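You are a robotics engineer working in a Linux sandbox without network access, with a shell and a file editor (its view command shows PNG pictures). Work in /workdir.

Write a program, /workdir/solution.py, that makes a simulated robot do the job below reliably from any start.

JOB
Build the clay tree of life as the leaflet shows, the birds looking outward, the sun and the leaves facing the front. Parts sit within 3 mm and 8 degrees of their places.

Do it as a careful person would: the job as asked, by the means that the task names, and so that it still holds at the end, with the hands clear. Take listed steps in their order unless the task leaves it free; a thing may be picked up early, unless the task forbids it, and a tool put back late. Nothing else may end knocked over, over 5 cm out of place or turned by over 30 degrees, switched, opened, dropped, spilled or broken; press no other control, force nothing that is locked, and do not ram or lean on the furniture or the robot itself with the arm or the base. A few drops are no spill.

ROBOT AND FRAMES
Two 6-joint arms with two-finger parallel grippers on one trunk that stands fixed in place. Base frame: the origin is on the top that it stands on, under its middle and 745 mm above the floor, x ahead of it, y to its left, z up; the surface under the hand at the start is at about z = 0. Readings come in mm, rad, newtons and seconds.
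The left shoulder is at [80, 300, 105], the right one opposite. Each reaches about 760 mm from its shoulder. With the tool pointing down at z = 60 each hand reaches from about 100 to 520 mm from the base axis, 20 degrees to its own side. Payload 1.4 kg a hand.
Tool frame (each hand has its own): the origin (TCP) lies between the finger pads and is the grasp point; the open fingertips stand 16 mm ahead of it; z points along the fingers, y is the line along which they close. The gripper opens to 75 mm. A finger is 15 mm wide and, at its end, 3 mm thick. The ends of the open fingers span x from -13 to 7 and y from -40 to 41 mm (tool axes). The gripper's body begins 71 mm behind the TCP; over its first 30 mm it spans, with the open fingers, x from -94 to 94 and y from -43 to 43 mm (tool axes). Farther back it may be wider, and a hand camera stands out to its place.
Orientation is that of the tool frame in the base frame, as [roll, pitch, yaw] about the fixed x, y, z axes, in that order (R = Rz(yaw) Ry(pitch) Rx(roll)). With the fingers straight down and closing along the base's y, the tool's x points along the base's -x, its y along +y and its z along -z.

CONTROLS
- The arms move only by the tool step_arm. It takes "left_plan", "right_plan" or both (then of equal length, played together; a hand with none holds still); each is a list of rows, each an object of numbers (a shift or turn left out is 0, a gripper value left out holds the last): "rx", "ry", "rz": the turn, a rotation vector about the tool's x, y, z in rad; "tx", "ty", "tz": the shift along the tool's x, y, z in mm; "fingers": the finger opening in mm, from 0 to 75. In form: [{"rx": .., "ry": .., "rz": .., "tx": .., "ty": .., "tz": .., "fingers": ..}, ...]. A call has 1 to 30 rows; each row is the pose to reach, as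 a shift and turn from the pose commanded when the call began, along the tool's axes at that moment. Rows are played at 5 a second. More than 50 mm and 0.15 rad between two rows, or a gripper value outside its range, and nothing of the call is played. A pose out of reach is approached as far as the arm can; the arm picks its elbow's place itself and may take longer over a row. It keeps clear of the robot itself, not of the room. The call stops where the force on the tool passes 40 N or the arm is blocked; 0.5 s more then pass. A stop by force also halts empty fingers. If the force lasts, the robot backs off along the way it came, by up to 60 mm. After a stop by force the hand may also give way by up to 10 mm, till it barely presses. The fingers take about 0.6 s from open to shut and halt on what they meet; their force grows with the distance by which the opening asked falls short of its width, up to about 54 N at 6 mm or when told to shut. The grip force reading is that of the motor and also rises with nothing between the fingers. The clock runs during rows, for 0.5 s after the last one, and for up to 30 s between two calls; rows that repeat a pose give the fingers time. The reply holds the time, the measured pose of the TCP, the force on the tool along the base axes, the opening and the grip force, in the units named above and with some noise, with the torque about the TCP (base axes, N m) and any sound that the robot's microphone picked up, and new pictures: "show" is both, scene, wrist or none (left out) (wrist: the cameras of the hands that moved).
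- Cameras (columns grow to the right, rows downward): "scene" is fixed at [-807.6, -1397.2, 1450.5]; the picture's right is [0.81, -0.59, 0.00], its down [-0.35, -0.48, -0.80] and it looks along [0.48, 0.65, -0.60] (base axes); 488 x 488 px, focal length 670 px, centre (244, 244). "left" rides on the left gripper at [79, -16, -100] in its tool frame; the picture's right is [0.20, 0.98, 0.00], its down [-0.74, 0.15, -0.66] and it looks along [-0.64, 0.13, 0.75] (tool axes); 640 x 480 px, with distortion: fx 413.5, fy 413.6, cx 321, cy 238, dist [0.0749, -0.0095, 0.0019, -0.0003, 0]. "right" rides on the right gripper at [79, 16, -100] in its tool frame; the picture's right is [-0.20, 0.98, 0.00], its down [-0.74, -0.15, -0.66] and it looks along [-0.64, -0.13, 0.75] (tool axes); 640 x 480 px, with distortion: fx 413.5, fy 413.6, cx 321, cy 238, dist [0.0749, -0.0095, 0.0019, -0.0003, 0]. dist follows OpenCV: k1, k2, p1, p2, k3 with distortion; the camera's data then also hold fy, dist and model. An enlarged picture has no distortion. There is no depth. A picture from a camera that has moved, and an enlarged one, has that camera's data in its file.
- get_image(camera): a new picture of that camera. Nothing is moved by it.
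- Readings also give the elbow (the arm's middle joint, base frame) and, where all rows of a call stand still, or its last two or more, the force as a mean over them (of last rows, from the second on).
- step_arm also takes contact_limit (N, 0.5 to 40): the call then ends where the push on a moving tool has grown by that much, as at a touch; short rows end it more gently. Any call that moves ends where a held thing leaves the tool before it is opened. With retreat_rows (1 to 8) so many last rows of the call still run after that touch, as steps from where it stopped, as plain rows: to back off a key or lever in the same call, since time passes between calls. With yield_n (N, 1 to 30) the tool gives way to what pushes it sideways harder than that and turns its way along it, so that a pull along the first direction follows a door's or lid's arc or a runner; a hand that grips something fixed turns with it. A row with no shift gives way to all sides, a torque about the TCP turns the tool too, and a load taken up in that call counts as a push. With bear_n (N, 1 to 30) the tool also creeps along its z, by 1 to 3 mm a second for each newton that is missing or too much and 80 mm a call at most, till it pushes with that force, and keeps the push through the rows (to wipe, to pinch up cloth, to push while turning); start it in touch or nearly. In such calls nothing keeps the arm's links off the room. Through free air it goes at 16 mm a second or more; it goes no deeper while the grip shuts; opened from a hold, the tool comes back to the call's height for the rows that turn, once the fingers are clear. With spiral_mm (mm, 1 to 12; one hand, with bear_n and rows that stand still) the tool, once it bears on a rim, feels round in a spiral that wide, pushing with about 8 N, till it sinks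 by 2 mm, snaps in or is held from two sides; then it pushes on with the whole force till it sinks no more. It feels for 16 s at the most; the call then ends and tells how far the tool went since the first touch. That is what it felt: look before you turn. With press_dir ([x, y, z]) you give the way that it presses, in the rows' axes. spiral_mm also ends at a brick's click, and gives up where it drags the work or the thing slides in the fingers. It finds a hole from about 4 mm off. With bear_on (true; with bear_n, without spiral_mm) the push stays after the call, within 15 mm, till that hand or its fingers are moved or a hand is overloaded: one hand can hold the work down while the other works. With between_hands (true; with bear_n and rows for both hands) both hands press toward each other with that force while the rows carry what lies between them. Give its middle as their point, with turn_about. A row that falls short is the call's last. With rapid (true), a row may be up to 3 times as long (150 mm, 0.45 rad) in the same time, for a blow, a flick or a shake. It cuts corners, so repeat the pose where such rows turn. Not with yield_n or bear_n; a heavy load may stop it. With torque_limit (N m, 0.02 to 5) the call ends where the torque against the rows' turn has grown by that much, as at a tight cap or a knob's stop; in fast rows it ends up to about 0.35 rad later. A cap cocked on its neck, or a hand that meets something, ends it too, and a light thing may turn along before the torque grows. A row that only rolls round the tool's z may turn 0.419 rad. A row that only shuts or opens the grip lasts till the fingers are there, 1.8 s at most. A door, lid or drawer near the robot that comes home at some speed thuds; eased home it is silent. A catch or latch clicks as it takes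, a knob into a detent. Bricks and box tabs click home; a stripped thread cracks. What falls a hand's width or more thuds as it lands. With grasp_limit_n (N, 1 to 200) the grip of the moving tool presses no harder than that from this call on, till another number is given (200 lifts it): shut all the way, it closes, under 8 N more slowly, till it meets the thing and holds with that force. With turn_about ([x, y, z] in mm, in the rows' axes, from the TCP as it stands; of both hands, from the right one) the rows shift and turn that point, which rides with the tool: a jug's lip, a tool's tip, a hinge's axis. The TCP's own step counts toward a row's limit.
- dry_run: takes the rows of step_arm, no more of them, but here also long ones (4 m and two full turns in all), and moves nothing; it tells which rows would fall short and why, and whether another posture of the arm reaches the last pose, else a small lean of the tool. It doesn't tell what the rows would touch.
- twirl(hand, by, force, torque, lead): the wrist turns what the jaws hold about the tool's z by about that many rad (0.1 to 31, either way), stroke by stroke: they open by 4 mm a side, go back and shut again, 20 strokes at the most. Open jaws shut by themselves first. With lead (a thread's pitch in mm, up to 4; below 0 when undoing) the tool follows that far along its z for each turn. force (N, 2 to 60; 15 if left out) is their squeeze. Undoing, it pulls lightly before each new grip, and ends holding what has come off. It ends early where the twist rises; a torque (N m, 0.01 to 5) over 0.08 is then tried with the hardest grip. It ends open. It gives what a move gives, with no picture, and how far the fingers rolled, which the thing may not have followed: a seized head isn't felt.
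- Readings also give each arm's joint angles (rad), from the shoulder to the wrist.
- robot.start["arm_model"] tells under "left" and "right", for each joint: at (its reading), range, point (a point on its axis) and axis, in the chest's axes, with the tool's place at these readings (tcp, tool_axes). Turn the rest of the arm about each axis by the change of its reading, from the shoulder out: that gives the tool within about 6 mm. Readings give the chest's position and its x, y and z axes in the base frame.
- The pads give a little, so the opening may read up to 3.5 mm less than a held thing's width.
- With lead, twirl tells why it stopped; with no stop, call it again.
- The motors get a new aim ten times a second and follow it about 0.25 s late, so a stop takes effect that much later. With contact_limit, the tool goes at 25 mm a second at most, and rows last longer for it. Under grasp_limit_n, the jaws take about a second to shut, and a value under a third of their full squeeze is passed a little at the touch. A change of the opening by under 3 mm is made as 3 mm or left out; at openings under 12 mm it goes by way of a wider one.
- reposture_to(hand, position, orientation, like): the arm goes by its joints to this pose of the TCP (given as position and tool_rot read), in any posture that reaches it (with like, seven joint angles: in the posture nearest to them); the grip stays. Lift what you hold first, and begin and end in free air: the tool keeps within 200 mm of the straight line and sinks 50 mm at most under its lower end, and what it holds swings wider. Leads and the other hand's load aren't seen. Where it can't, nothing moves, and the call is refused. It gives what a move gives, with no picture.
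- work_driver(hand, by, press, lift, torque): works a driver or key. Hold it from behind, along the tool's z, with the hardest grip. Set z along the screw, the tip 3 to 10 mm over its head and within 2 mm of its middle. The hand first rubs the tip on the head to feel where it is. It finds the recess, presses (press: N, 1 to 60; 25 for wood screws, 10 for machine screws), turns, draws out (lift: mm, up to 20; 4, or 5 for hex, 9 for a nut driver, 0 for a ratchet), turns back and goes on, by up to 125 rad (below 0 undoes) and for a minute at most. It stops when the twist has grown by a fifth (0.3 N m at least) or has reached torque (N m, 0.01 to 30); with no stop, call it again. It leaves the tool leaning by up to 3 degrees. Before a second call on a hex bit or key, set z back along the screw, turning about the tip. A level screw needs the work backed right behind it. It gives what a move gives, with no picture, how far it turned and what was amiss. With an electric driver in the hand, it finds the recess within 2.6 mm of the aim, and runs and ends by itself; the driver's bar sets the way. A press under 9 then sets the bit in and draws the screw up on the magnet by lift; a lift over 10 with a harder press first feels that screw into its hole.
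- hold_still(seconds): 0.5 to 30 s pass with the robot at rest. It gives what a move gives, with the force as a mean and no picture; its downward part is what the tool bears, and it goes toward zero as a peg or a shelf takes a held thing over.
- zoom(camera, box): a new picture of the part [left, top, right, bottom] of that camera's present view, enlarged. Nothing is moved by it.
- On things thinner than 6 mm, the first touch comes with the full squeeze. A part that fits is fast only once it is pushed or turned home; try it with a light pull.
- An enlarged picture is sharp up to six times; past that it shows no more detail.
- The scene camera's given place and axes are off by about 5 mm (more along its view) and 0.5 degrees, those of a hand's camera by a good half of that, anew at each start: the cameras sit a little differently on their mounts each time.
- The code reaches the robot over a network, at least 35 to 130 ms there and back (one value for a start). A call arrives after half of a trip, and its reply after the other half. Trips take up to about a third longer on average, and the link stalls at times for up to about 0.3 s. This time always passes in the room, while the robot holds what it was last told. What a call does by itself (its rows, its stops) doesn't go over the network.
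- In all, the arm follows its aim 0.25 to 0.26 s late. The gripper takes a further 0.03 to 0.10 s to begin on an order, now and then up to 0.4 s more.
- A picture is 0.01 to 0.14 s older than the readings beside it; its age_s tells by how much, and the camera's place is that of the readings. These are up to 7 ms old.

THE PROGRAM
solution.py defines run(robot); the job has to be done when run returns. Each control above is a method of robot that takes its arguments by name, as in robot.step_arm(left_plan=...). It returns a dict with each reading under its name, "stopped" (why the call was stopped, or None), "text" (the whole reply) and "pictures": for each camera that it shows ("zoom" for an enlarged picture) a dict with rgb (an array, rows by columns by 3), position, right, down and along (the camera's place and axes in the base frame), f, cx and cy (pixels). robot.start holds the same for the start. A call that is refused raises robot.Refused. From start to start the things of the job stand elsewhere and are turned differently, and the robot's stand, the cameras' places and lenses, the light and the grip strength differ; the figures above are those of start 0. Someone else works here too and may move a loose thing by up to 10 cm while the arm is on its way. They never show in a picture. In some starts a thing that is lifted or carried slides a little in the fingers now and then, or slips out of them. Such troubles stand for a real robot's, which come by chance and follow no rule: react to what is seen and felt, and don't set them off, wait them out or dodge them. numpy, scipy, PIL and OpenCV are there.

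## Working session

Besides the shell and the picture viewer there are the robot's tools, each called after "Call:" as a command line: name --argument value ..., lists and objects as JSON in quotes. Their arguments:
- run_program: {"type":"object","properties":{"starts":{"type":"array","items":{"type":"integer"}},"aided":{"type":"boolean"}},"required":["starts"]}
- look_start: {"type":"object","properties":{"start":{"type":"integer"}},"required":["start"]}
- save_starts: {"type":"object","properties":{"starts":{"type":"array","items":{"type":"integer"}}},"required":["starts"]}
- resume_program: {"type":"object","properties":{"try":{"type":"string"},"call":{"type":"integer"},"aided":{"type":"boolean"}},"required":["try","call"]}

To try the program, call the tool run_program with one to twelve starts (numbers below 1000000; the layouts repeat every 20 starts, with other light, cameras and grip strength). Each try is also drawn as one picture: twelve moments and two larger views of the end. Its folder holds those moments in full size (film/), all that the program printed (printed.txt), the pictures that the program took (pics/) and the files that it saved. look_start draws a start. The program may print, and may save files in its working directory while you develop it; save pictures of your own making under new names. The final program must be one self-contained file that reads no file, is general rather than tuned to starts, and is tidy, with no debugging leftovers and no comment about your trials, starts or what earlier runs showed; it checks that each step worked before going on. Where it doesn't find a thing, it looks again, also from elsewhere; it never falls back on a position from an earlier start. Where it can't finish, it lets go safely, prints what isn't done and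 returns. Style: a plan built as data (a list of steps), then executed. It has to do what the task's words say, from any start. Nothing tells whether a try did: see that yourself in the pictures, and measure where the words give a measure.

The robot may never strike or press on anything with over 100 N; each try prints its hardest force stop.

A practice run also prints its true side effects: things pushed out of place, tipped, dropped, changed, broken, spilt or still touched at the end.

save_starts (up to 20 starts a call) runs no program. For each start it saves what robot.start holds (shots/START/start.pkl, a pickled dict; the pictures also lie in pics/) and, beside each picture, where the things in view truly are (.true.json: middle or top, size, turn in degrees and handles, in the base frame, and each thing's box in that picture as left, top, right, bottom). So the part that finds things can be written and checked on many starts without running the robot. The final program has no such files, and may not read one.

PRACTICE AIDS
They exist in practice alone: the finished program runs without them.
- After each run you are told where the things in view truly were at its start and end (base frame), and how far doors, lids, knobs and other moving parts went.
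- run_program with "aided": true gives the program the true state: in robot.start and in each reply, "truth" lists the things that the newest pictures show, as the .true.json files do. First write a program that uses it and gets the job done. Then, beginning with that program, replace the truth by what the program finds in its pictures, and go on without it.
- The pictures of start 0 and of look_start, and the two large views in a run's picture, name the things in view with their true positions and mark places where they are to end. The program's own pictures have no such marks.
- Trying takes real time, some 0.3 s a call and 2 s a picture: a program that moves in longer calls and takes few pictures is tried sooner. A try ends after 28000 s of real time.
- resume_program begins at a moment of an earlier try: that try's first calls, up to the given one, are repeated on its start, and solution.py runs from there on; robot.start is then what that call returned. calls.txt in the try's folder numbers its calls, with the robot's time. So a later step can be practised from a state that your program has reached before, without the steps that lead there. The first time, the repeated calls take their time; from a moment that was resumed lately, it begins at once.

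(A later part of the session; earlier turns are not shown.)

```bash
cd /workdir; cat src/d_vision.py src/i_sight.py
```

```text
# --------------------------------------------------------------------------- seeing

PALETTE = np.array(list(COLOURS.values()), np.float32)
DARK, WHITE, WOOD = map(COLOUR_NAMES.index, ('dark', 'white', 'wood'))
UNKNOWN = -1
WHOLE = (np.zeros(3), np.inf)
SEEN, FOUND, CERTAIN = .25, .36, .55      # scores of a fit: where a thing is expected, anywhere, and beyond doubt


def camera_of(data):
    return Pose.from_axes(data['position'], [data['right'], data['down'], data['along']])


class Picture:
    """An undistorted picture with the place of the camera that took it."""

    def __init__(self, rgb, focal, centre, camera):
        some = rgb[::4, ::4].reshape(-1, 3).astype(float)
        greys = some[(np.ptp(some, axis=1) < .22 * some.max(1)) & (some.mean(1) > 85)]
        grey = np.median(greys, 0) if len(greys) > .03 * len(some) else np.full(3, 140.)
        self.rgb = (rgb * (grey.mean() / grey)).astype(np.float32)
        self.focal, self.centre, self.camera = np.array(focal, float), np.array(centre, float), camera
        self.size = np.array(rgb.shape[1::-1])
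        self.blurred, self.hands = {}, []     # hands: the (shape, pose in the camera's frame) that hide part of the view

    @classmethod
    def of(cls, data, camera):
        rgb, focal, centre = data['rgb'], (data['f'], data.get('fy', data['f'])), (data['cx'], data['cy'])
        if 'dist' in data:
            lens = np.array([[focal[0], 0, centre[0] - .5], [0, focal[1], centre[1] - .5], [0, 0, 1]])
            maps = cv2.initUndistortRectifyMap(lens, np.array(data['dist'], float), None, lens, rgb.shape[1::-1],
                                               cv2.CV_32FC1)
            rgb = cv2.remap(rgb, *maps, cv2.INTER_CUBIC, borderMode=cv2.BORDER_REPLICATE)
        return cls(rgb, focal, centre, camera)

    def taken_from(self, camera):
        twin = copy(self)
        twin.camera = camera
        return twin

    def pixels(self, local):
        """Where points of the camera's frame show."""
        return self.centre + self.focal * local[..., :2] / np.maximum(local[..., 2:], 1)

    def project(self, points):
        return self.pixels(self.camera.inverse()(points))

    def rays(self, uv):
        flat = (np.asarray(uv, float) - self.centre) / self.focal
        return np.concatenate([flat, np.ones_like(flat[..., :1])], -1)

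    def on_level(self, uv, height):
        ray = self.rays(uv) @ self.camera.R.T
        return self.camera.p + ray * (height - self.camera.p[2]) / np.minimum(ray[..., 2:], -1e-3)

    def holds(self, uv, margin=0):
        return ((uv > margin) & (uv < self.size - margin)).all(-1)

    @cached_property
    def uncovered(self):
        """A mask of the pixels that no hand covers."""
        mask = np.ones(self.size[::-1], np.uint8)
        for shape, place in self.hands:
            corners = place(shape.points)[shape.faces]
            for triangle in self.pixels(corners[corners[..., 2].min(1) > 5]):
                cv2.fillConvexPoly(mask, triangle.astype(np.int32), 0)
        return cv2.erode(mask, np.ones((7, 7), np.uint8), borderValue=0) > 0

    def shows(self, points):
        u, v = np.clip(self.project(points), 0, self.size - 1).astype(int).T
        return self.uncovered[v, u]

    def sample(self, uv, blur):
        if blur not in self.blurred:
            self.blurred[blur] = cv2.GaussianBlur(self.rgb, (0, 0), blur)
        return cv2.remap(self.blurred[blur], (uv - .5).astype(np.float32), None, cv2.INTER_LINEAR,
                         borderMode=cv2.BORDER_REPLICATE)


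def likeness(rgb, paint):
    """How well colours agree with paints (indices that broadcast), whatever the shading: 0 to 1."""
    def split(colour):
        level = colour.mean(-1)
        chroma = (colour - level[..., None]) / (level[..., None] + 8)
        return level, chroma, np.sqrt((chroma ** 2).sum(-1)) + 1e-6

    level, chroma, strength = split(rgb)
    _, wanted, wanted_strength = split(PALETTE[paint])
    hue = (chroma * wanted).sum(-1) / (strength * wanted_strength)
    coloured = np.exp((hue - 1) / .045) * np.clip(strength / wanted_strength * 2.5 - .5, 0, 1)
    white = np.clip(2 - strength / .2, 0, 1) * np.clip(level / 30 - 1.5, 0, 1)
    dark = np.clip(3 - level / 55, 0, 1)
    return np.where(paint == DARK, dark, np.where(paint == WHITE, white, coloured))


def cast(picture, things, uv):
    """Depth and face of the nearest of some (shape, pose) at each pixel."""
    depth, face = np.full(len(uv), np.inf), np.full(len(uv), UNKNOWN)
    for shape, pose in things:
        seen = picture.camera.inverse() * pose
        local = seen(shape.points)
        flat = picture.pixels(local)
        if (flat.min(0) > uv.max(0)).any() or (flat.max(0) < uv.min(0)).any():
            continue
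        front = np.flatnonzero(shape.facing(seen.inverse().p) & (local[shape.faces, 2].min(1) > 5))
        corners = flat[shape.faces[front]]
        low, high = corners.min(1), corners.max(1)
        near = ((high > uv.min(0)) & (low < uv.max(0))).all(1)
        front, corners, low, high = front[near], corners[near], low[near], high[near]
        i, k = np.nonzero((uv[:, :1] >= low[:, 0]) & (uv[:, :1] <= high[:, 0])
                          & (uv[:, 1:] >= low[:, 1]) & (uv[:, 1:] <= high[:, 1]))
        d = corners[k] - uv[i, None]
        w = d[:, [1, 2, 0], 0] * d[:, [2, 0, 1], 1] - d[:, [1, 2, 0], 1] * d[:, [2, 0, 1], 0]
        inside = (w <= 0).all(1) & (w.sum(1) < -1e-9)
        i, k, w = i[inside], front[k[inside]], w[inside]
        z = w.sum(1) / (w / local[shape.faces[k], 2]).sum(1)
        np.minimum.at(depth, i, z)
        nearest = z <= depth[i]
        face[i[nearest]] = k[nearest]
    return depth, face


class Outline:
    """Points on the edges of a shape that a picture should show, with the paint on both their sides.

    focus is a sphere (centre in the shape's frame, radius) beyond which edges are left out.
    """

    def __init__(self, picture, shape, pose, others=(), focus=WHOLE, count=500):
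        seen = picture.camera.inverse() * pose
        ends = shape.edges[shape.drawn_edges(seen.inverse().p)]
        local = seen(shape.points[ends])
        flat = picture.pixels(local)
        span = length(flat[:, 1] - flat[:, 0])
        span *= (local[..., 2].min(1) > 20) & (flat.max(1) > 0).all(1) & (flat.min(1) < picture.size).all(1)
        span *= length(np.clip(focus[0], shape.points[ends].min(1), shape.points[ends].max(1)) - focus[0]) < focus[1]
        total = np.cumsum(span)
        marks = np.arange(.5, total[-1], max(total[-1] / (2 * count), 1.5))
        k = np.searchsorted(total, marks)
        self.ends, self.share = ends[k], ((total[k] - marks) / span[k])[:, None]
        self.points = shape.points[self.ends[:, 0]] * (1 - self.share) + shape.points[self.ends[:, 1]] * self.share
        self.normal = unit(flat[k, 1] - flat[k, 0]) @ [[0, -1], [1, 0]]
        self.uv = picture.pixels(seen(self.points))
        self.paint = self.glare = np.zeros((len(k), 2), int)
        self.keep(picture.holds(self.uv, 5) & (length(self.points - focus[0]) < focus[1]))
        if not len(self.uv):
            return
        probes = self.uv + self.normal * np.array([-.02, .02, -2, 2])[:, None, None]
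        depth, face = (a.reshape(4, -1) for a in cast(picture, [(shape, pose)], probes.reshape(-1, 2)))
        z = seen(self.points)[:, 2]
        shown = depth[:2].max(0) > z - .25
        probes = self.uv + self.normal * np.array([-4, 4])[:, None, None]
        screens = [*others, *((hand, picture.camera * place) for hand, place in picture.hands)]
        shown &= cast(picture, screens, probes.reshape(-1, 2))[0].reshape(2, -1).min(0) > z - 3
        face = face[2:].T
        self.paint = np.where(face >= 0, shape.paint[face], UNKNOWN)
        grazing = (shape.normals[face] * unit(seen.inverse().p - self.points)[:, None]).sum(-1)
        self.glare = (face >= 0) * (shape.normals[face] @ pose.R[2] > .6) * np.clip(3.2 - 5 * grazing, 0, .7)
        self.keep(shown & (self.paint.max(1) >= 0))

    def keep(self, which):
        for name in ('ends', 'share', 'points', 'normal', 'uv', 'paint', 'glare'):
            setattr(self, name, getattr(self, name)[which])

    @property
    def weight(self):
        """Creases within one paint show only where the light favours them."""
        return np.where(self.paint[:, 0] == self.paint[:, 1], .3, 1)

    def agreement(self, before, after):
        """How well the colours on the two sides of candidate edges suit each point."""
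        paint = self.paint[:, None]
        like = [likeness(rgb, paint.max(2) * (paint[..., k] < 0) + paint[..., k] * (paint[..., k] >= 0))
                for k, rgb in enumerate((before, after))]
        like = [np.maximum(a, self.glare[:, None, k] * np.clip(rgb.mean(-1) / 30 - 3, 0, 1))     # tops mirror the light
                for k, (a, rgb) in enumerate(zip(like, (before, after)))]
        plain = np.isin(paint.max(2), (WHITE, DARK))
        like = [np.where(paint[..., k] >= 0, .05 + .95 * a, 1 - np.where(plain, 0, .7) * a) for k, a in enumerate(like)]
        return like[0] * like[1]


def contrast(a, b):
    return np.sqrt(((a - b) ** 2).sum(-1)) / (a.mean(-1) + b.mean(-1) + 60)


def best_shift(picture, outline, reach):
    """The shift in the picture, within reach pixels, that lays an outline best on what is there."""
    step = max(reach / 14, 1.0)
    u, v = np.meshgrid(*[np.arange(-reach, reach + .1, step)] * 2)
    shifts = np.c_[u.ravel(), v.ravel()]
    outline.keep(slice(None, None, len(outline.uv) // 160 + 1))
    gap = outline.normal[:, None] * (1 + step)
    before, after = (picture.sample(outline.uv[:, None] + shifts + side * gap, round(step * .5, 1)) for side in (-1, 1))
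    score = outline.weight @ (np.tanh(contrast(before, after) / .12) * outline.agreement(before, after))
    return shifts[np.argmax(score * (1 - .1 * (shifts ** 2).sum(1) / reach ** 2))]


def find_edges(picture, outline, reach):
    """For each point of an outline: how far along its normal the edge is, and how surely."""
    steps = np.arange(-int(reach) - 4, int(reach) + 5)
    line = outline.uv[:, None] + outline.normal[:, None] * steps[:, None]
    along = (outline.normal @ [[0, 1], [-1, 0]])[:, None]
    rgb = sum(picture.sample(line + k * along, .7) for k in (-1, 0, 1)) / 3
    slope = np.sqrt(((rgb[:, 2:] - rgb[:, :-2]) ** 2).sum(-1))[:, 1:-1]
    left, middle, right = slope[:, :-2], slope[:, 1:-1], slope[:, 2:]
    before, after = rgb[:, :-6], rgb[:, 6:]
    strength = np.tanh(contrast(rgb[:, 1:-5], rgb[:, 5:-1]) / .09) * outline.agreement(before, after)
    strength *= (middle >= left) & (middle > right) & picture.holds(line[:, 3:-3], 3)
    offset = steps[3:-3] + .5 * (left - right) / np.minimum(left - 2 * middle + right, -1e-6)
    best = (np.arange(len(rgb)), np.argmax(strength * np.exp(-.5 * (steps[3:-3] / reach) ** 2), 1))
    return np.clip(offset[best], -reach - 1, reach + 1), strength[best] * outline.weight


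def edge_slopes(picture, outline, pose, pivot):
    """How the points of an outline move along their normals as the thing shifts, and turns about a point of it."""
    local = picture.camera.inverse()(pose(outline.points))
    n = outline.normal * picture.focal / local[:, 2:]
    push = np.c_[n, -(n * local[:, :2]).sum(1) / local[:, 2]] @ picture.camera.R.T
    return np.c_[push, np.cross((outline.points - pivot) @ pose.R.T, push)]


class Fit:
    """The pose in which a shape agrees best with some pictures.

    spread holds the doubt about the guess: mm along, then degrees about, the world's axes.
    score tells what share of the outline was found where it belongs, and count how many of its points were in view.
    sharpness tells how firmly the pixels hold the pose against nudges about the middle of focus.
    """

    def __init__(self, pictures, shape, guess, spread, others=(), search=4.0, focus=WHOLE):
        self.pose, self.score, self.count, self.scores = guess, 0.0, 0, np.zeros(len(pictures))
        prior, pivot = np.diag(in_radians(spread) ** -2), focus[0]

        def outlines():
            return [Outline(picture, shape, self.pose, others, focus) for picture in pictures]

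        if search:
            self.shift_into_place(pictures, outlines(), search, prior[:3, :3])
        for reach in (9, 6, 4, 3, 2):
            used = [(k, p, o) for k, (p, o) in enumerate(zip(pictures, outlines())) if len(o.uv) > 8]
            if not used:
                return
            offset, sure = np.concatenate([find_edges(p, o, reach) for _, p, o in used], axis=1)
            slopes = np.concatenate([edge_slopes(p, o, self.pose, pivot) for _, p, o in used])
            share = np.concatenate([np.full(len(o.uv), min(1, 60 / len(o.uv))) for *_, o in used])
            drift, step = self.pose.step_from(guess, pivot), np.zeros(6)
            for scale in reach * np.array([.6, .4, .3, .25, .25]):
                weighted = slopes.T * sure * share / (scale + (offset - slopes @ step) ** 2 / scale) ** 2
                step = np.linalg.solve(weighted @ slopes + prior, weighted @ offset - prior @ drift)
            self.pose = self.pose.nudged(step, self.pose(pivot))
        found = np.minimum(sure * 2, 1) * np.exp(-.5 * ((offset - slopes @ step) / 1.2) ** 2)
        possible = np.minimum(np.concatenate([o.weight for *_, o in used]) * 2, 1)
        source = np.concatenate([np.full(len(o.uv), k) for k, _, o in used])
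        self.scores = np.bincount(source, found, len(pictures)) / (np.bincount(source, possible, len(pictures)) + 3)
        self.score, self.count = found.sum() / (possible.sum() + 3), len(sure)
        self.sharpness, self.middle = weighted @ slopes, self.pose(np.vstack([o.points for *_, o in used]).mean(0))

    def shift_into_place(self, pictures, outlines, search, prior):
        information, pull = prior.copy(), np.zeros(3)
        for picture, outline in zip(pictures, outlines):
            if len(outline.uv) > 8:
                middle = picture.camera.inverse()(self.pose(outline.points.mean(0)))
                scale = picture.focal[0] / middle[2]
                slopes = np.c_[np.eye(2), -middle[:2] / middle[2]] @ picture.camera.R.T
                information += 4 * slopes.T @ slopes
                pull += 4 * slopes.T @ best_shift(picture, outline, search * scale) / scale
        self.pose = self.pose.shifted(np.linalg.solve(information, pull))


def best_fit(pictures, shape, tries, spread, others=(), focus=WHOLE):
    """The best fit from some (guess, search), the likeliest first, tried until one is certain."""
    fits = []
    for guess, search in tries:
        fits.append(Fit(pictures, shape, guess, spread, others, search, focus))
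        if fits[-1].score > CERTAIN:
            break
    return fits[np.argmax([fit.score * (1 - .03 * k) for k, fit in enumerate(fits)])]


# --------------------------------------------------------------------------- measuring at close range

FAR, NEAR = 2.5, .6      # mm by which a hand may be off after a long move, and after a short one


class Lost(Setback):
    """A thing is not where it was thought to be."""


def freedom_of(thing):
    """How far a thing may be from its known place on its carrier: mm along, then degrees about, the world's axes."""
    if isinstance(thing.carrier, Arm):
        return 1, 1, 1, 1.5, 1.5, 1.5
    if thing.kind not in KINDS or thing.kind == 'trunk':
        return .7, .7, .05, .05, .05, .3
    if not thing.seat or not thing.seat.rise:
        return 2, 2, .8, 1.5, 1.5, 4
    return (.15, .15, .15, .6, .3, 1.2) if thing.kind in BOUGHS else (.5, .5, .7, 1.5, 1.5, 3)


def lever(reach):
    """What a nudge about one point amounts to at another, so far from it."""
    return np.block([[np.eye(3), -np.cross(np.eye(3), reach)], [np.zeros((3, 3)), np.eye(3)]])


class Sightings:
    """Finds things in pictures from hands that stand still, and corrects the poses of both things and hands by them."""

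    def __init__(self, room, pictures, doubt):
        self.room, self.pictures, self.found = room, pictures, []
        self.doubts = {arm: in_radians(doubt * np.array([1, 1, .8, .12, .12, .12])) for arm in room.arms}
        self.moved = {arm: np.zeros(6) for arm in room.arms}

    def find(self, arm, thing, searches, focus=WHOLE, other_guesses=()):
        """Look for a thing in one hand's picture, ever farther (mm) from where it should be. False if it isn't there."""
        picture = self.pictures[arm].taken_from(arm.camera)
        tries = [(thing.pose, search) for search in searches] + [(guess, searches[-1]) for guess in other_guesses]
        fit = best_fit([picture], thing.shape, tries, (3, 3, 2, *np.maximum(freedom_of(thing)[3:], .4) * 1.5),
                       self.room.screens(thing, arm), focus)
        if fit.score < SEEN:
            return False
        ray = fit.middle - picture.camera.p
        firm = fit.sharpness * .1 / (.25 + (.2 * picture.focal[0] / length(ray)) ** 2)
        # No shape is known to a hair, and that blurs the distance to it most.
        blur = np.diag(in_radians([.1] * 3 + [.1] * 3) ** 2) + np.outer(*[np.r_[.015 * ray, 0, 0, 0]] * 2)
        self.found.append((arm, thing, arm.pose.inverse() * fit.pose, focus[0],
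                           np.linalg.solve(np.eye(6) + firm @ blur, firm)))
        for body in with_carriers(thing):
            if body not in self.moved and body is not self.room.mat:
                self.doubts[body], self.moved[body] = in_radians(freedom_of(body)), np.zeros(6)
        for _ in range(4):
            self.reconcile()
        return True

    def reconcile(self):
        """One round of least squares, in which a thing that has clearly moved is let move farther."""
        bodies = list(self.moved)
        stiffness = 1 / np.concatenate([self.doubts[body] ** 2 + .5 * isinstance(body, Thing) * self.moved[body] ** 2
                                        for body in bodies])
        normal, pull = np.diag(stiffness), -stiffness * np.concatenate(list(self.moved.values()))
        for arm, thing, seen, pivot, weight in self.found:
            slopes = np.hstack([((body in with_carriers(thing)) - (body is arm)) * lever(thing.pose(pivot) - body.pose.p)
                                for body in bodies])
            normal += slopes.T @ weight @ slopes
            pull += slopes.T @ weight @ (arm.pose * seen).step_from(thing.pose, pivot)
        for body, step in zip(bodies, np.linalg.solve(normal, pull).reshape(-1, 6)):
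            body.nudge(step)
            self.moved[body] += step


def slips_of(arm):
    """Poses into which the part in a hand may have swung between the fingers."""
    return [arm.pose * Pose(R=about(Y, angle)) * arm.held.place for angle in (10, -10, 22, -22, 36, -36)]
```

```bash
cd /workdir; cat src/e_arm.py
```

```text
# --------------------------------------------------------------------------- the arms

JOINTS = [0, 1, 3, 4, 5, 6]                                   # the third reading is of a fixed joint
FRICTION = np.array([6.5, 3.5, 17.5, 13, 11.5, 12]) * 1e-3    # rad by which each joint trails its command,
LOAD_FRICTION = np.array([0, 2.1, 0, 0, 0, 0]) * 1e-3         # and more for each N m that it bears
BACKLASH = np.array([1.5, .5, .2, .3, .8, .4]) * 1e-3         # rad by which each link trails its motor
SAG = np.array([0, 1.2, 1, 10, 10, 0]) * 1e-3                 # rad by which each link gives to 1 N m
DROOP = np.array([0, 3, 4.5, 11, 12, 0]) * 1e-10              # rad for each mm^3 of clay held and mm of its lever
LINK_DOUBT = np.diag([.6, .6, .5, .002, .002, .002]) ** 2     # what no reading tells of a camera's pose, mm and rad
MASSES = np.array([1.4, 1.0, .45, .4, .8])
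JOINT_MARGIN = .06
OPEN = 75.0
SHORTFALLS = 'out of reach', "would meet the robot's body"


class Setback(Exception):
    """A step went wrong in a way that a new attempt may mend."""


def hand_turn(yaw, pitch, roll=0):
    """The tool pointing down, then leaning by pitch with its fingertips toward yaw, and sideways by roll."""
    return about(Z, yaw) @ about(-Y, pitch) @ about(X, roll + 0 * yaw) @ np.diag([-1., 1, -1])


# A finger's sections: the place along the tool's z, where it begins and ends along x, and its thickness.
FINGER = np.array([(-60, -94, 7, 23), (-47, -94, 7, 20), (-33, -50, 7, 14.9), (-15, -29.2, 7, 7.2), (1, -18.2, 7, 4),
                   (15.5, -5.3, 5.4, 2.9)])


@lru_cache(None)
def hand_shape(gap, side):
    """The gripper as a camera sees it."""
    def finger(sign):
        rings = [[(x, sign * (gap / 2 + y), z) for x, y in [(front, 0), (front, thick), (back, thick), (back, 0)][::sign]]
                 for z, back, front, thick in FINGER]
        return skin([[np.mean(rings[0], 0)] * 4] + rings + [[np.mean(rings[-1], 0)] * 4], 'dark')

    rails, faces, paint = block('dark', [(0, 0, 0, -84), (52, 45, 0, -84), (52, 45, 0, -58), (0, 0, 0, -58)])
    return Shape(finger(1), finger(-1), (rails - 43 * X, faces, paint),
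                 lathe('dark', 8, [(0, -240), (34, -240), (34, -84), (0, -84)], -44 * X),
                 knob('dark', (88, -18 * side, -110), 19))


@lru_cache(None)
def hand_spheres(gap, side):
    """Spheres (x, y, z, radius) that fill the gripper and its camera."""
    spheres = []
    for z in (14.5, 10.5, 6, 1, -5, -12, -20, -29, -39, -51):
        back, front, thick = (np.interp(z, FINGER[:, 0], column) for column in FINGER.T[1:])
        row = np.linspace(back + thick / 2, front - thick / 2, int((front - back) / max(thick, 5)) + 2)
        spheres += [(x, sign * (gap + thick) / 2, z, thick / 2) for x in row for sign in (1, -1)]
    spheres += [(x, y, -71, 13) for x in (-84, -64, -44, -24, -4) for y in (-34, -17, 0, 17, 34)]
    spheres += [(-44, 0, z, 30) for z in (-100, -125, -150)] + [(-80, 0, -95, 18), (86, -17 * side, -108, 20)]
    spheres += [(x, -side * (x + 44) / 7.6, -114, 7) for x in (-5, 10, 25, 40, 55)]
    return np.array(spheres)


class Chain:
    """An arm's kinematics as the robot tells them, for many postures at once."""

    def __init__(self, model, chest):
        self.rest = np.array(model['at'])[JOINTS]
        self.low, self.high = np.array(model['range'])[JOINTS].T
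        self.pivots = chest(np.array(model['point'])[JOINTS])
        self.axes = unit(np.array(model['axis'])[JOINTS]) @ chest.R.T
        self.tool = chest * Pose.from_axes(model['tcp'], model['tool_axes'])
        self.cross = np.cross(np.eye(3), self.axes[:, None])

    def forward(self, q):
        """The tool's pose, and a point on each joint's axis with that axis."""
        change = (np.asarray(q) - self.rest)[..., None, None]
        turns = np.eye(3) + np.sin(change) * self.cross + (1 - np.cos(change)) * (self.cross @ self.cross)
        link, pivots, axes = Pose(np.zeros(np.shape(q)[:-1] + (3,))), [], []
        for j, (pivot, axis) in enumerate(zip(self.pivots, self.axes)):
            link = link * Pose(pivot - turns[..., j, :, :] @ pivot, turns[..., j, :, :])
            pivots.append(link.p + link.R @ pivot)
            axes.append(link.R @ axis)
        return link * self.tool, np.stack(pivots, -2), np.stack(axes, -2)

    def load(self, q):
        """The torque of the arm's own weight at each joint, N m."""
        tool, pivots, axes = self.forward(q)
        centres = np.concatenate([(pivots[..., 1:4, :] + pivots[..., 2:5, :]) / 2, pivots[..., 4:5, :],
                                  tool([-30, 0, -110])[..., None, :]], -2)
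        borne = np.triu(np.ones((6, 5)), -1) * MASSES
        moment = borne @ centres - borne.sum(1)[:, None] * pivots
        return 9.81e-3 * (np.cross(moment, -Z) * axes).sum(-1)

    def solve(self, goal, near=None, margin=0.0):
        """Joint angles for tool poses, and by how much each is missed (mm, or 1/200 rad)."""
        if near is None:
            towards = goal.p - 130 * goal.up - self.pivots[0]
            swing = np.arctan2(towards[..., 1], towards[..., 0])
            twist = np.arctan2(-goal.R[..., 0, 1], goal.R[..., 1, 1])
            near = self.rest + np.multiply.outer(swing, np.eye(6)[0] * self.axes[0, 2]) + np.multiply.outer(
                wrap(twist - swing, 2 * np.pi), np.eye(6)[5] * self.axes[5, 2])
        q = np.clip(near + 0 * goal.p[..., :1], self.low + margin, self.high - margin)
        for damping in (900, 400, 100, 25, 25, 9, 9, 4, 4, 1, 1, 1, 1, 1):
            tool, pivots, axes = self.forward(q)
            error = np.concatenate([goal.p - tool.p, 200 * turn_vector(goal.R @ tool.R.swapaxes(-1, -2))], -1)
            if length(error).max() < .002:
                break
            slopes = np.concatenate([np.cross(axes, tool.p[..., None, :] - pivots), 200 * axes], -1)
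            normal = slopes @ slopes.swapaxes(-1, -2) + damping * np.eye(6)
            step = np.linalg.solve(normal, slopes @ error[..., None])[..., 0]
            step /= np.maximum(np.abs(step).max(-1, keepdims=True) / .5, 1)
            q = np.clip(q + step, self.low + margin, self.high - margin)
        return q, length(error)


class Calibration:
    """Where links and hand camera truly are, in the frame of the mat's grid, for given motor angles."""

    SPREAD = np.r_[[.03] * 6, [.4] * 3, [.006] * 3, [.001, .0005, .001, .003, .003, .001], [15] * 3, .02, .02, .5]

    def __init__(self, chain, mount):
        self.chain, self.told_mount, self.seen_mount, self.samples = chain, mount, mount, []
        self.use(np.zeros(len(self.SPREAD)))

    def use(self, values):
        self.values = values
        self.offsets, shift, twist, sag, place, lean = np.split(values * self.SPREAD, [6, 9, 12, 18, 21])
        self.sag = SAG + sag
        self.mount = Pose(shift, turn(twist)) * self.seen_mount
        self.base = Pose(place).turned(turn(lean), self.chain.tool.p)

    def links(self, motors, play):
        return motors + self.offsets + self.sag * self.chain.load(motors) - BACKLASH * play

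    def motors(self, links, play):
        return links - self.offsets - self.sag * self.chain.load(links - self.offsets) + BACKLASH * play

    def camera(self, motors, play):
        return self.base * self.chain.forward(self.links(motors, play))[0] * self.mount

    def errors(self, samples=None):
        """How each view of the grid differs from what the arm tells, less whole squares: at the camera, at the mat."""
        motors, play, views = zip(*samples or self.samples)
        camera = self.camera(np.array(motors), np.array(play))
        shift = [view.camera.p for view in views] - camera.p
        twist = turn_vector([view.camera.R for view in views] @ camera.R.swapaxes(-1, -2))
        below = (shift + np.cross(twist, [view.reach for view in views]))[:, :2]
        return np.c_[shift[:, :2] + wrap(below, GRID) - below, shift[:, 2], twist], wrap(below, GRID)

    def camera_by_grid(self, motors, play, view):
        """A camera's pose as the arm tells it, bettered by its view of the grid where that agrees."""
        camera = self.camera(motors, play)
        if view:
            (step,), (below,) = self.errors([(motors, play, view)])
            if length(below) < 4:
                return camera.nudged(LINK_DOUBT @ np.linalg.solve(LINK_DOUBT + view.doubt, step), camera.p)
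        return camera

    def fit(self, untied=0):
        """Fit the arm to the views of the grid, leaving out the x and y of the untied ones."""
        doubts = [view.doubt for *_, view in self.samples] + LINK_DOUBT
        whiten = np.linalg.inv(np.linalg.cholesky(doubts + np.multiply.outer(untied, np.diag([1e6, 1e6, 0, 0, 0, 0]))))

        def misfit(values):
            self.use(values)
            return np.r_[rotated(whiten, self.errors()[0]).ravel(), values]

        self.use(least_squares(misfit, self.values, loss='soft_l1', max_nfev=12).x)

    def slide(self, by):
        self.use(self.values + np.r_[np.zeros(18), by, np.zeros(4)] / self.SPREAD)

    def find_mount(self, pictures, side):
        """Where the camera sits on the hand, from where the open fingertips show in its pictures."""
        pictures = [Picture(p.rgb, p.focal, p.centre, self.told_mount) for p in pictures]
        fingers = Fit(pictures, hand_shape(OPEN, side), Pose(), (3, 3, 3, .2, .2, .2), search=9, focus=(np.zeros(3), 50))
        self.seen_mount = fingers.pose.inverse() * self.told_mount

    def first_fit(self):
        """The grid tells places only to within a square: fit heights and turns first, then tie in view after view."""
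        untied = np.ones(len(self.samples))
        self.fit(untied)
        self.slide(self.errors()[1][np.argmin([np.trace(view.doubt) for *_, view in self.samples])])
        while untied.any():
            untied[np.where(untied, length(self.errors()[1]), np.inf).argmin()] = 0
            self.fit(untied)


class Arm:
    """One arm with its gripper and camera. Postures are true link angles, poses are in the mat's frame."""

    def __init__(self, robot, side):
        self.robot, self.side, self.sign, start = robot, side, 1 if side == 'left' else -1, robot.start
        self.chain = Chain(start['arm_model'][side], Pose.from_axes(start['chest position'], start['chest axes']))
        self.motors, self.play, self.bias = self.chain.rest, np.zeros(6), np.zeros(6)
        self.read(start)
        self.command = self.told
        self.lens = start['pictures'][side]
        self.calibration = Calibration(self.chain, self.told.inverse() * camera_of(self.lens))
        self.held = self.carrier = None

    def read(self, reply):
        self.reply, self.gap = reply, reply[f'{self.side}_finger_gap']
        self.told = Pose(reply[f'{self.side}_position'],
                         Rotation.from_euler('xyz', reply[f'{self.side}_tool_rot']).as_matrix())
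        self.motors = self.chain.solve(self.told, np.array(reply[f'{self.side}_joint angles'])[JOINTS])[0]

    @property
    def posture(self):
        return self.calibration.links(self.motors, self.play)

    @property
    def pose(self):
        return self.tool_at(self.posture)

    def emptied(self):
        twin = copy(self)
        twin.held = None
        return twin

    def tool_at(self, posture):
        return self.calibration.base * self.chain.forward(posture)[0]

    @property
    def camera(self):
        return self.pose * self.calibration.mount

    def nudge(self, step):
        """Correct where the hand is by what its camera shows close by."""
        self.calibration.base = self.calibration.base.nudged(step, self.pose.p)

    def forget_nudges(self):
        self.calibration.use(self.calibration.values)

    def solve(self, goal, near=None, margin=JOINT_MARGIN):
        return self.chain.solve(self.calibration.base.inverse() * goal, near, margin)

    def between(self, a, b, spacing=22):
        """Postures from a to b, by default a brisk row apart."""
        path = self.tool_at(np.linspace(a, b, 5))
        count = max(length(np.diff(path.p, axis=0)).sum() / spacing, 275 * np.abs(b - a).max() / spacing, 1)
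        return np.linspace(a, b, int(np.ceil(count)) + 1)[1:]

    def anchor(self):
        """Command a pose outright, so that later rows count from a pose that is known."""
        self.command = self.told
        self.read(self.robot.reposture_to(
            hand=self.side, position=self.command.p.tolist(), like=list(self.reply[f'{self.side}_joint angles']),
            orientation=Rotation.from_matrix(self.command.R).as_euler('xyz').tolist()))

    def send(self, poses, fingers=None, **options):
        """One call of rows to poses in the robot's own frame."""
        steps = self.command.inverse() * poses
        rows = [dict(zip(('tx', 'ty', 'tz', 'rx', 'ry', 'rz'), row))
                for row in np.c_[steps.p, turn_vector(steps.R)].tolist()]
        if fingers is not None:
            rows = [dict(row, fingers=float(fingers)) for row in rows]
        self.read(self.robot.step_arm(**{f'{self.side}_plan': rows}, **options))
        self.command = poses[-1]
        trouble = self.reply['stopped'] or next((words for words in SHORTFALLS if words in self.reply['text']), None)
        if trouble:
            self.anchor()
            raise Setback(f'the {self.side} arm stopped: {trouble}')

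    def run_through(self, commands, fingers=None):
        """Command motor angles row by row, with more rows where a step would be too long."""
        commands = np.vstack([self.chain.solve(self.command, self.motors)[0], commands])
        commands = np.clip(commands, self.chain.low + .003, self.chain.high - .003)
        poses = self.chain.forward(commands)[0]
        parts = np.ceil(np.maximum(length(np.diff(poses.p, axis=0)) / 46, poses[:-1].angle_to(poses[1:]) / 8) + 1e-9)
        rows = np.vstack([np.linspace(a, b, int(n) + 1)[1:] for a, b, n in zip(commands, commands[1:], parts)])
        for chunk in np.array_split(rows, -(-len(rows) // 30)):
            self.send(self.chain.forward(chunk)[0], fingers)

    def friction(self):
        return FRICTION + LOAD_FRICTION * np.abs(self.chain.load(self.motors))

    def trim(self, postures):
        """What to add to the motors' aims: what was learnt of their errors, and a lead against the load in the hand."""
        if not self.held:
            return self.bias
        tool, pivots, axes = self.chain.forward(postures)
        levers = (np.cross(tool.p[..., None, :] - pivots, -Z) * axes).sum(-1)
        return self.bias - DROOP * self.held.shape.volume * levers

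    def plays_along(self, postures):
        """Which side of its backlash each joint is on at each of some postures, passed one after the other."""
        plays, last = [self.play], self.posture
        for posture in postures:
            moved = np.abs(posture - last) > 6e-4
            plays.append(np.where(moved, np.sign(posture - last), plays[-1]))
            last = np.where(moved, posture, last)
        return np.array(plays[1:])

    def sweep(self, postures, fingers=None):
        """A brisk move through postures, the commands leading by what friction will hold back."""
        plays = self.plays_along(postures)
        aims = self.calibration.motors(postures, plays) + self.trim(postures)
        lead = plays * self.friction()
        self.run_through(np.vstack([aims + lead, aims[-1] + lead[-1], aims[-1] + lead[-1], aims[-1]]), fingers)
        self.play = plays[-1]

    def inch(self, goal, pace=2.5, learn=True):
        """A slow straight move in small surges, which keep the joints from sticking; returns how far it is off."""
        start = self.pose
        count = int(np.ceil(max(length(goal.p - start.p), 2 * start.angle_to(goal)) / (4 * pace) + 1e-9))
        postures, miss = self.solve(start.towards(goal, np.arange(1, count + 1) / count), self.posture, 0)
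        if miss.max() > 2:
            raise Setback(f'the {self.side} arm cannot reach that far')
        plays = self.plays_along(postures)
        aims = self.calibration.motors(postures, plays)
        surge = np.where(plays == 0, 1, plays) * self.friction()
        line = aims + self.trim(postures)
        beats = [(aim, push * 1.25) for aim, push in zip(line, surge)] + [(line[-1], surge[-1] * k) for k in (1.25, 1.1)]
        self.run_through([aim + sign * push for aim, push in beats for sign in (1, 1, -1, -1)] + [line[-1]])
        self.play = plays[-1]
        if learn:
            self.bias = np.clip(self.bias + .45 * (aims[-1] - self.motors), -.04, .04)
        return self.pose.p - goal.p

    def settle(self, goal, within, pace=2.5):
        """Go straight to a pose in free air, and try again while it is missed by more than within (mm, or x, y, z)."""
        for _ in range(3):
            if length(self.inch(goal, pace) / within) < 1:
                return

    def set_fingers(self, opening, **options):
        self.send(Pose([self.command.p] * 3, [self.command.R] * 3), opening, **options)

    def release(self, opening):
        """Let what is held rest where it is, and open the fingers."""
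        self.held = None
        self.run_through([self.motors + self.bias] * 3, opening)

    def placed(self, data):
        """A picture of this hand's camera, at the camera's true place."""
        told = camera_of(data) * self.calibration.told_mount.inverse()
        self.motors = self.chain.solve(told, self.motors)[0]
        picture = Picture.of(data, self.calibration.camera(self.motors, self.play))
        picture.hands = [(hand_shape(round(self.gap), self.sign), self.calibration.mount.inverse())]
        return picture

    def look(self):
        return self.placed(self.robot.get_image(camera=self.side)['pictures'][self.side])

    def look_at(self, points, most=4.0):
        """An enlarged picture of the part of the view that holds some points."""
        lens, size = self.lens, np.array(self.lens['rgb'].shape[1::-1])
        local = self.camera.inverse()(points)
        uv = [lens['cx'], lens['cy']] + lens['f'] * local[:, :2] / np.maximum(local[:, 2:], 1)
        span = size * np.clip((np.ptp(uv, axis=0) / size).max(), 1 / most, .98)
        corner = np.clip((uv.min(0) + uv.max(0) - span) / 2, 0, size - span)
        box = np.r_[corner, corner + span].astype(int).tolist()
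        return self.placed(self.robot.zoom(camera=self.side, box=box)['pictures']['zoom'])
```

```bash
cd /workdir; cat src/f_room.py src/i_find.py
```

```text
# --------------------------------------------------------------------------- what is where, and ways round it

CLUTTER = 115.0     # mm to which things beside the work may reach
UPWARD = np.array([0, -2.4, -.6, 0, 0, 0]) * 1e-3     # rad for each joint that raise a hand by about 1 mm
MAST = 65.0         # mm round the robot's middle, and behind it, that its mast takes up


def arm_spheres(arm, postures, gap):
    """Centres (postures x spheres x 3) and radii of spheres that fill an arm; its base and upper arm come first."""
    tool, pivots, _ = arm.chain.forward(postures)
    weights = np.vstack([np.linspace(np.eye(6)[a], np.eye(6)[a + 1], n, endpoint=False)
                         for a, n in ((0, 2), (1, 6), (2, 6), (3, 2), (4, 1))])
    hand = hand_spheres(round(gap), arm.sign)
    if arm.held:
        hand = np.r_[hand, np.insert(arm.held.place(thinned(arm.held.shape.cloud, 9)), 3, 1, axis=1)]
    centres = np.concatenate([weights @ pivots, tool(hand[:, :3])], 1)
    return arm.calibration.base(centres), np.r_[[55] * 2, [42] * 6, [38] * 6, [42] * 3, hand[:, 3]]


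class Thing:
    """A part, a rack or the trunk. Its place counts from its carrier: another thing, a hand, or else the mat."""

    def __init__(self, kind, place):
        self.kind, self.place, self.carrier, self.seat = kind, place, None, None

    @property
    def shape(self):
        return SHAPES[self.kind]

    @property
    def pose(self):
        return self.carrier.pose * self.place if self.carrier else self.place

    def put(self, pose, carrier=None):
        self.carrier, self.place = carrier, carrier.pose.inverse() * pose if carrier else pose

    def nudge(self, step):
        self.put(self.pose.nudged(step, self.pose.p), self.carrier)

    @property
    def cloud(self):
        return self.pose(self.shape.cloud)

    def box(self, margin):
        """The corners of a box round it."""
        return self.pose(list(product(*zip(self.shape.points.min(0) - margin, self.shape.points.max(0) + margin))))


def with_carriers(body):
    return [body] + with_carriers(body.carrier) if body else []


class Room:
    """The things on the mat and round it, and the arms among them."""

    def __init__(self, arms):
        self.arms, self.things, self.racks, self.mat = arms, [], [], Thing('mat', Pose())
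        self.floor = 175.0                            # the hands stay this high while the things' places are unknown
        self.area = np.array([[0, -500], [420, 500]])  # round it the leaflet leans and other things may stand
        self.chance = np.random.default_rng(0)

    def other(self, arm):
        return self.arms[arm is self.arms[0]]

    def obstacles(self, *without):
        standing = [t.cloud for t in self.things + self.racks if t not in without and t.carrier not in self.arms]
        return cKDTree(np.vstack(standing + [-1e3 * Z]), balanced_tree=False)

    def screens(self, *without):
        """Everything that may hide something from a camera, as (shape, pose)."""
        hands = [(hand_shape(round(arm.gap), arm.sign), arm.pose) for arm in self.arms if arm not in without]
        return hands + [(t.shape, t.pose) for t in self.things + self.racks if t not in without]

    def clearance(self, arm, postures, obstacles, gap, company=True, sink=0):
        """How near an arm and what it holds come to anything at each posture.

        Without company the other arm doesn't count, and the mat counts as lower by sink.
        """
        postures = np.atleast_2d(postures)
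        centres, radii = arm_spheres(arm, postures, gap)
        own = length(centres[:, 17:, None] - centres[:, None, :6]) - radii[17:, None] - radii[:6]
        free = own.min((1, 2)) - 15
        if company:
            other = self.other(arm)
            theirs, their_radii = arm_spheres(other, other.posture[None], other.gap)
            apart = (cdist(centres.reshape(-1, 3), theirs[0]) - their_radii).min(1).reshape(len(postures), -1)
            free = np.minimum(free, (apart - radii).min(1) - 25)
        centres, radii = centres[:, 5:], radii[5:]
        near = obstacles.query(centres, distance_upper_bound=110)[0]
        x, y, z = np.moveaxis(centres, -1, 0)
        behind = .4 * z - .92 * (x - self.area[1, 0])
        beside = np.maximum(np.minimum(y - self.area[0, 1], self.area[1, 1] - y), z - CLUTTER)
        near[:, 3:] = np.min([near, z - self.floor + sink, behind, beside, np.hypot(x.clip(0), y) - MAST], 0)[:, 3:]
        return np.minimum(free, (near - radii).min(1))

    def way(self, arm, goal, gap, company=True):
        """Postures that lead to a goal well clear of everything, or None."""
        ends, obstacles = np.array([arm.posture, goal]), self.obstacles()
        tightest, places = self.clearance(arm, ends, obstacles, gap, company) - 2, arm.tool_at(ends).p

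        def free(a, b):
            """Near an end there may be as little room as there, and from there on it must grow."""
            postures = arm.between(a, b, 12)
            need = (tightest + np.where(tightest < 0, max(growth, .6), growth) * cdist(arm.tool_at(postures).p, places)).min(1)
            return all((self.clearance(arm, postures[k::2], obstacles, gap, company) > np.minimum(need[k::2], wide)).all()
                       for k in range(min(len(postures), 2)))

        if tightest[1] < -2:
            return None
        for wide, growth, tries in ((25, .4, 60), (22, .15, 120), (15, .05, 200)):
            route = self.connect(arm, ends, free, tries)
            if route:
                return np.vstack([arm.between(a, b) for a, b in zip(route, route[1:])])

    def connect(self, arm, ends, free, tries):
        """Grow routes from both ends, mostly upward, till two of them can be joined: the corners of that route."""
        routes = [[ends[0]]], [[ends[1]]]
        if free(*ends):
            return list(ends)
        for k in range(tries):
            own, others = routes[k % 2], routes[1 - k % 2]
            route = own[self.chance.integers(len(own)) if k % 6 > 3 else 0]
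            lift, stray = ((30, 70, 130, 200)[k // 2], 0) if k < 8 else self.chance.uniform(0, [120, .3])
            corner = route[-1] + lift * UPWARD + stray * self.chance.normal(0, 1, 6)
            corner += stray * self.chance.uniform(0, 2, 6) * (others[0][0] - corner)
            corner = np.clip(corner, arm.chain.low + JOINT_MARGIN, arm.chain.high - JOINT_MARGIN)
            if free(route[-1], corner):
                own.append(route + [corner])
                for other in sorted(others, key=lambda other: np.abs(other[-1] - corner).max())[:4]:
                    if free(corner, other[-1]):
                        return (own[-1] + other[::-1])[::1 - 2 * (k % 2)]

    def try_travel(self, arm, goal, fingers=OPEN):
        """Take an arm to a posture, if need be after getting the other one out of its way. False if no way is free."""
        if fingers and fingers < arm.gap - 3:
            arm.set_fingers(fingers)
        gap = max(arm.gap, fingers or 0)
        way = self.way(arm, goal, gap)
        if way is None and self.way(arm, goal, gap, company=False) is not None:
            self.park(self.other(arm))
            way = self.way(arm, goal, gap)
        if way is not None:
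            arm.sweep(way, fingers)
        return way is not None

    def travel(self, arm, goal, fingers=None):
        if not self.try_travel(arm, goal, fingers):
            raise Setback(f'the {arm.side} arm finds no free way')

    def park(self, arm):
        """Fold an arm up high on its own side."""
        obstacles = self.obstacles()
        for swing, lean in product((.25, .6, 0, -.3), (-.35, -.6)):
            goal = np.array([swing * arm.sign * arm.chain.axes[0, 2], lean, 1.55, 1.25, np.pi / 2, 0])
            way = self.way(arm, goal, arm.gap) if self.clearance(arm, goal, obstacles, OPEN)[0] > 25 else None
            if way is not None:
                return arm.sweep(way)
        raise Setback(f'the {arm.side} arm cannot be put out of the way')

    def tour(self, arm, spots, need, count):
        """Take a camera to high places, each chosen to show the spots that most need it; need is used up."""
        postures = self.chance.uniform([-.6, -.7, .8, 1.0, 1.0, -1.9], [1.2, .7, 2.0, 1.46, 2.14, 1.9], (2500, 6))
        postures[:, 0] *= -arm.sign * arm.chain.axes[0, 2]
        postures = postures[arm.tool_at(postures).p[:, 2] > 190]
        postures = postures[self.clearance(arm, postures, self.obstacles(), OPEN) > 22]
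        cameras = arm.tool_at(postures) * arm.calibration.mount
        local = cameras.inverse()(spots)
        column, row = (local[..., k] / np.maximum(local[..., 2], 1) for k in (0, 1))
        free = (row > -.52) & (np.abs(column) < np.interp(row, (-.24, -.05, .3, .31), (.7, .2, .2, -1)))
        worth = free * np.minimum((330 / length(local)) ** 2 * cameras.p[:, 2:] / length(local), .7)
        for _ in range(count):
            k = np.argmax(worth @ need * (1 - .06 * np.abs(postures - arm.posture).max(1)))
            if self.try_travel(arm, postures[k]):
                need *= 1 - worth[k]
                yield arm.look()
            worth[k] = 0

    def view(self, arm, target, distances, cost, avoid):
        """Take a hand's camera to where it sees a point best; cost rates the lines of sight. False if none will do.

        avoid lists postures of the other arm that must stay free; the first must not block the view.
        """
        yaw, pitch, roll, row, distance = combinations(range(-180, 180, 15), range(-10, 60, 10), (-25, 0, 25),
                                                       (-.45, -.2, .05), distances)
        turns, mount = hand_turn(yaw, pitch, roll), arm.calibration.mount
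        sight = rotated(turns @ mount.R, unit(np.outer(row, Y) + Z)) * distance[:, None]
        postures, miss = arm.solve(Pose(target - sight - turns @ mount.p, turns))
        rating = cost(sight) + np.abs(roll) / 100 + .3 * np.abs(postures - arm.posture).max(1)
        obstacles, other = self.obstacles(), self.other(arm)
        theirs, their_radii = arm_spheres(other.emptied(), np.array(avoid), other.gap)

        def fits(k):
            line = target - np.outer(np.arange(35, distance[k] - 40, 5), unit(sight[k]))
            centres, radii = arm_spheres(arm, postures[k][None], OPEN)
            return (obstacles.query(line)[0].min() > 7 and (cdist(line, theirs[0]) - their_radii).min() > 7
                    and self.clearance(arm, postures[k], obstacles, OPEN, company=False)[0] > 20
                    and all((cdist(centres[0], some) - their_radii - radii[:, None]).min() > 55 for some in theirs))

        places = filter(fits, [k for k in np.argsort(rating) if miss[k] < 1][:800])
        return any(self.try_travel(arm, postures[k]) for k in islice(places, 6))


# --------------------------------------------------------------------------- finding the things

CELL = np.array([4.0, 4.0, 6.0])
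CORNER, CELLS = np.array([120.0, -540.0, 2.0]), (100, 282, 13)
BARE = len(COLOURS)
MAT_SPOTS = combinations(range(205, 500, 30), range(-500, 520, 40), (0, 60)).T
TREE_SPOTS = combinations((-50, 0, 40), range(-160, 161, 40), (0, 70, 140, 200)).T


def paint_maps(picture):
    """For every second pixel: its likeness to each paint, and last to the bare mat or table."""
    rgb = cv2.resize(picture.rgb, None, fx=.5, fy=.5, interpolation=cv2.INTER_AREA)
    maps = likeness(rgb[:, :, None], np.arange(len(COLOURS)))
    bare = np.maximum(maps[..., WHITE], maps[..., WOOD] * (np.ptp(rgb, axis=2) < .62 * rgb.max(2)))
    narrow = cv2.morphologyEx(rgb[..., 2], cv2.MORPH_TOPHAT, cv2.getStructuringElement(cv2.MORPH_ELLIPSE, (17, 17)))
    maps[..., WHITE] *= np.clip(narrow / (rgb[..., 2] + 1) * 8 - .4, 0, 1)     # the mat is white too, but wide
    return np.dstack([maps, bare]).astype(np.float32)


class Volume:
    """For each cell of the space over the mat: how well all pictures agree that it has each paint."""

    def __init__(self, pictures):
        cells = (CORNER + np.moveaxis(np.indices(CELLS), 0, -1) * CELL).reshape(-1, 3)
        total, weight = np.zeros((len(cells), BARE + 1), np.float32), np.zeros(len(cells), np.float32)
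        for picture in pictures:
            k = np.flatnonzero(picture.shows(cells))
            u, v = (picture.project(cells[k]) / 2).astype(int).T
            near = np.minimum((350 / length(cells[k] - picture.camera.p)) ** 2, 1).astype(np.float32)
            total[k] += paint_maps(picture)[v, u] * near[:, None]
            weight[k] += near
        self.paints = (total / (weight[:, None] + .6)).reshape(*CELLS, -1).transpose(3, 2, 0, 1).copy()

    def places(self, shape, attitudes, count=8):
        """Where a shape, in one of some attitudes, best has its paints inside and not round it: the best poses."""
        points, faces = shape.scatter(150)
        paints, normals = shape.paint[faces], shape.normals[faces]
        probes = np.stack([points - 2 * normals, points + 9 * normals])
        useful = (cKDTree(shape.cloud).query(probes[1])[0] > 6) & ~np.isin(paints, (WOOD, DARK))
        padded, scores = np.pad(self.paints, ((0, 0), (0, 0), (50, 50), (50, 50))), []
        for attitude in attitudes:
            cells = np.round((attitude(probes[:, useful]) - CORNER * Z) / CELL).astype(int) + [50, 50, 0]
            held = ((cells[..., 2] >= 0) & (cells[..., 2] < CELLS[2])).all(0)
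            inside, outside = (np.mean([padded[paint, z, x:x + CELLS[0], y:y + CELLS[1]] for paint, (x, y, z)
                                        in zip(paints[useful][held], side[held])], 0) for side in cells)
            scores.append(inside - outside)
        best, which, found = np.max(scores, 0), np.argmax(scores, 0), []
        for _ in range(count):
            x, y = np.unravel_index(best.argmax(), best.shape)
            found.append(attitudes[which[x, y]].shifted((CORNER + CELL * [x, y, 0]) * [1, 1, 0]))
            best[max(x - 5, 0):x + 6, max(y - 5, 0):y + 6] = -1
        return found

    def bare_until(self, area, side):
        """How far the table beside an area is bare, to the right (0) or to the left (1)."""
        (near, right), (far, left) = np.clip((area - CORNER[:2]) // CELL[:2], 0, CELLS[:2]).astype(int)
        strips = (self.paints[BARE, 0, near:far] > .3).mean(0) > .6
        outward = strips[left:] if side else strips[:right][::-1]
        return area[side, 1] + (2 * side - 1) * CELL[1] * np.argmin(np.r_[outward, False])


def attitudes_of(kind):
    """The ways that a kind of thing stands at the origin."""
    step = np.clip(200 / length(SHAPES[kind].points[:, :2]).max(), 2, 15)
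    yaws = [0] if KINDS[kind].spins == ROUND else np.arange(-90, 90 if kind in TWO_FACED else 270, step)
    return [Pose((RACK_TOP if KINDS[kind].peg else 0) * Z, about(Z, yaw)) for yaw in yaws]


def best_views(pictures, shape, pose, count=5):
    """The pictures that show a thing whole and from nearest."""
    points = pose(shape.cloud[::40])
    worth = [picture.shows(points).mean() ** 2 / length(points.mean(0) - picture.camera.p) for picture in pictures]
    return [pictures[k] for k in np.argsort(worth)[::-1][:count] if worth[k] > .3 * max(worth)]


def petal_turns(kind, pose):
    """Poses to begin fitting from: a flower is round enough to build with, but its petals show."""
    return [pose * Pose(R=about(Z, spin)) for spin in ((0, 15, -15) if 'flower' in kind else (0,))]


def fit_in(pictures, kind, pose, doubt=5.0, others=()):
    """The fit of a thing in the pictures that show it best."""
    shape, lean = SHAPES[kind], 1 if pose.tilt < 5 else 10
    return best_fit(best_views(pictures, shape, pose), shape, [(guess, 1.6 * doubt) for guess in petal_turns(kind, pose)],
                    (doubt, doubt, lean, lean, lean, 10), others)


def overlaps(thing, others):
    return any(cKDTree(other.cloud).query(thing.cloud[::10])[0].mean() < 7 for other in others
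               if length(other.pose.p - thing.pose.p) < 200)


def find_trunk(pictures, volume, known=None):
    """The trunk's pose, turned so that its two holes are in front; None if it doesn't show."""
    shape = SHAPES['trunk']
    if known:
        best = fit_in(pictures, 'trunk', known.pose)
        if best.score > FOUND:
            return best.pose
    best = max((fit_in(pictures, 'trunk', pose) for pose in volume.places(shape, attitudes_of('trunk'), 2)),
               key=lambda fit: fit.score)
    if best.score < FOUND:
        return None

    def holes(pose):
        if known:
            return -pose.angle_to(known.pose)
        views = best_views(pictures, shape, pose, 6)
        return sum(Fit(views, shape, pose, (1, 1, .3, .1, .1, .1), search=0, focus=(np.array(step.at), 7)).score
                   for step in PLAN[:2])

    return max((best.pose * Pose(R=about(Z, yaw)) for yaw in (0, 180)), key=holes)


def candidates(volume, kind, former):
    """Things that a kind of part may be: those that were seen before, then new ones where the colours suggest."""
    yield from (thing for thing in former if thing.kind == kind)
    for pose in volume.places(SHAPES[kind], attitudes_of(kind), 30 if kind == 'candle' else 6):
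        yield Thing(kind, pose)


def find_parts(pictures, volume, wanted, known, former):
    """Things of the wanted kinds (kind: how many) that are none of the known ones."""
    found = []
    for kind, count in wanted.items():
        fits = {}
        for thing in candidates(volume, kind, former):
            if not overlaps(thing, [t for t in known + found if t is not thing.carrier]):
                seen = fit_in(pictures, kind, thing.pose)
                thing.put(seen.pose, thing.carrier)
                fits[thing] = seen.score
                if seen.score > CERTAIN:
                    found.append(thing)
            if sum(t.kind == kind for t in found) == count:
                break
        for thing in sorted(fits, key=fits.get, reverse=True):
            if fits[thing] > FOUND and sum(t.kind == kind for t in found) < count and not overlaps(thing, found):
                found.append(thing)
    return found


def racks_under(things):
    """The racks' pieces under the parts that stand in them, each in line with the next."""
    racked = [t for t in things if t.pose.tilt < 20 and (KINDS[t.kind].peg or t.kind == 'candle')]
    racks = []
    for thing in racked:
        line = min((t.pose.p - thing.pose.p for t in racked if t is not thing), key=length, default=Y)
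        racks.append(Thing('peg rack' if KINDS[thing.kind].peg else 'candle rack',
                           Pose(thing.pose.p * [1, 1, 0], about(Z, np.degrees(np.arctan2(-line[0], line[1]))))))
    return racks


class Survey:
    """Pictures of some spots from both hands, which also serve to calibrate the arms."""

    def __init__(self, room, spots):
        self.room, self.spots, self.shots = room, spots, {arm: [] for arm in room.arms}
        self.need = {arm: np.where(spots[:, 1] * arm.sign > -110, 1, .2) for arm in room.arms}

    def take(self, count):
        room, low = self.room, self.room.floor
        for arm in room.arms:
            room.park(arm)
        room.floor = max([175] + [t.cloud[:, 2].max() for t in room.things if t.carrier not in room.arms])
        try:
            for arm in [arm for arm in room.arms if not arm.held]:
                self.tour(arm, count)
                room.park(arm)
        finally:
            room.floor = low

    def tour(self, arm, count):
        calibration, new = arm.calibration, not arm.calibration.samples
        for picture in self.room.tour(arm, self.spots, self.need[arm], count):
            shot = arm.motors, arm.play, camera_over_grid(picture, .1 if new else .03)
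            self.shots[arm].append((picture, shot))
            if shot[2]:
                calibration.samples.append(shot)
        if new and len(calibration.samples) >= 5:
            calibration.find_mount([picture for picture, _ in self.shots[arm][:5]], arm.sign)
            calibration.first_fit()
        if new and (len(calibration.samples) < 5 or np.quantile(length(calibration.errors()[1]), .8) > 3):
            calibration.samples.clear()
            calibration.use(0 * calibration.values)
            raise Setback(f"the {arm.side} camera did not make out the mat's grid")
        calibration.fit()

    def pictures(self, *arms):
        """The pictures, each at its camera's true place."""
        placed = []
        for arm in arms or self.room.arms:
            for picture, shot in self.shots[arm]:
                picture.camera = arm.calibration.camera_by_grid(*shot)
                picture.hands = [(hand_shape(OPEN, arm.sign), arm.calibration.mount.inverse())]
                placed.append(picture)
        return placed

    def match_frames(self):
        """Each arm knows the grid only to within whole squares: make both see the trunk in one place."""
        left, right = (find_trunk(views, Volume(views)) for views in map(self.pictures, self.room.arms))
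        if left and right:
            self.room.arms[1].calibration.slide(np.round((left.p - right.p)[:2] / GRID) * GRID)
        return bool(left and right)
```

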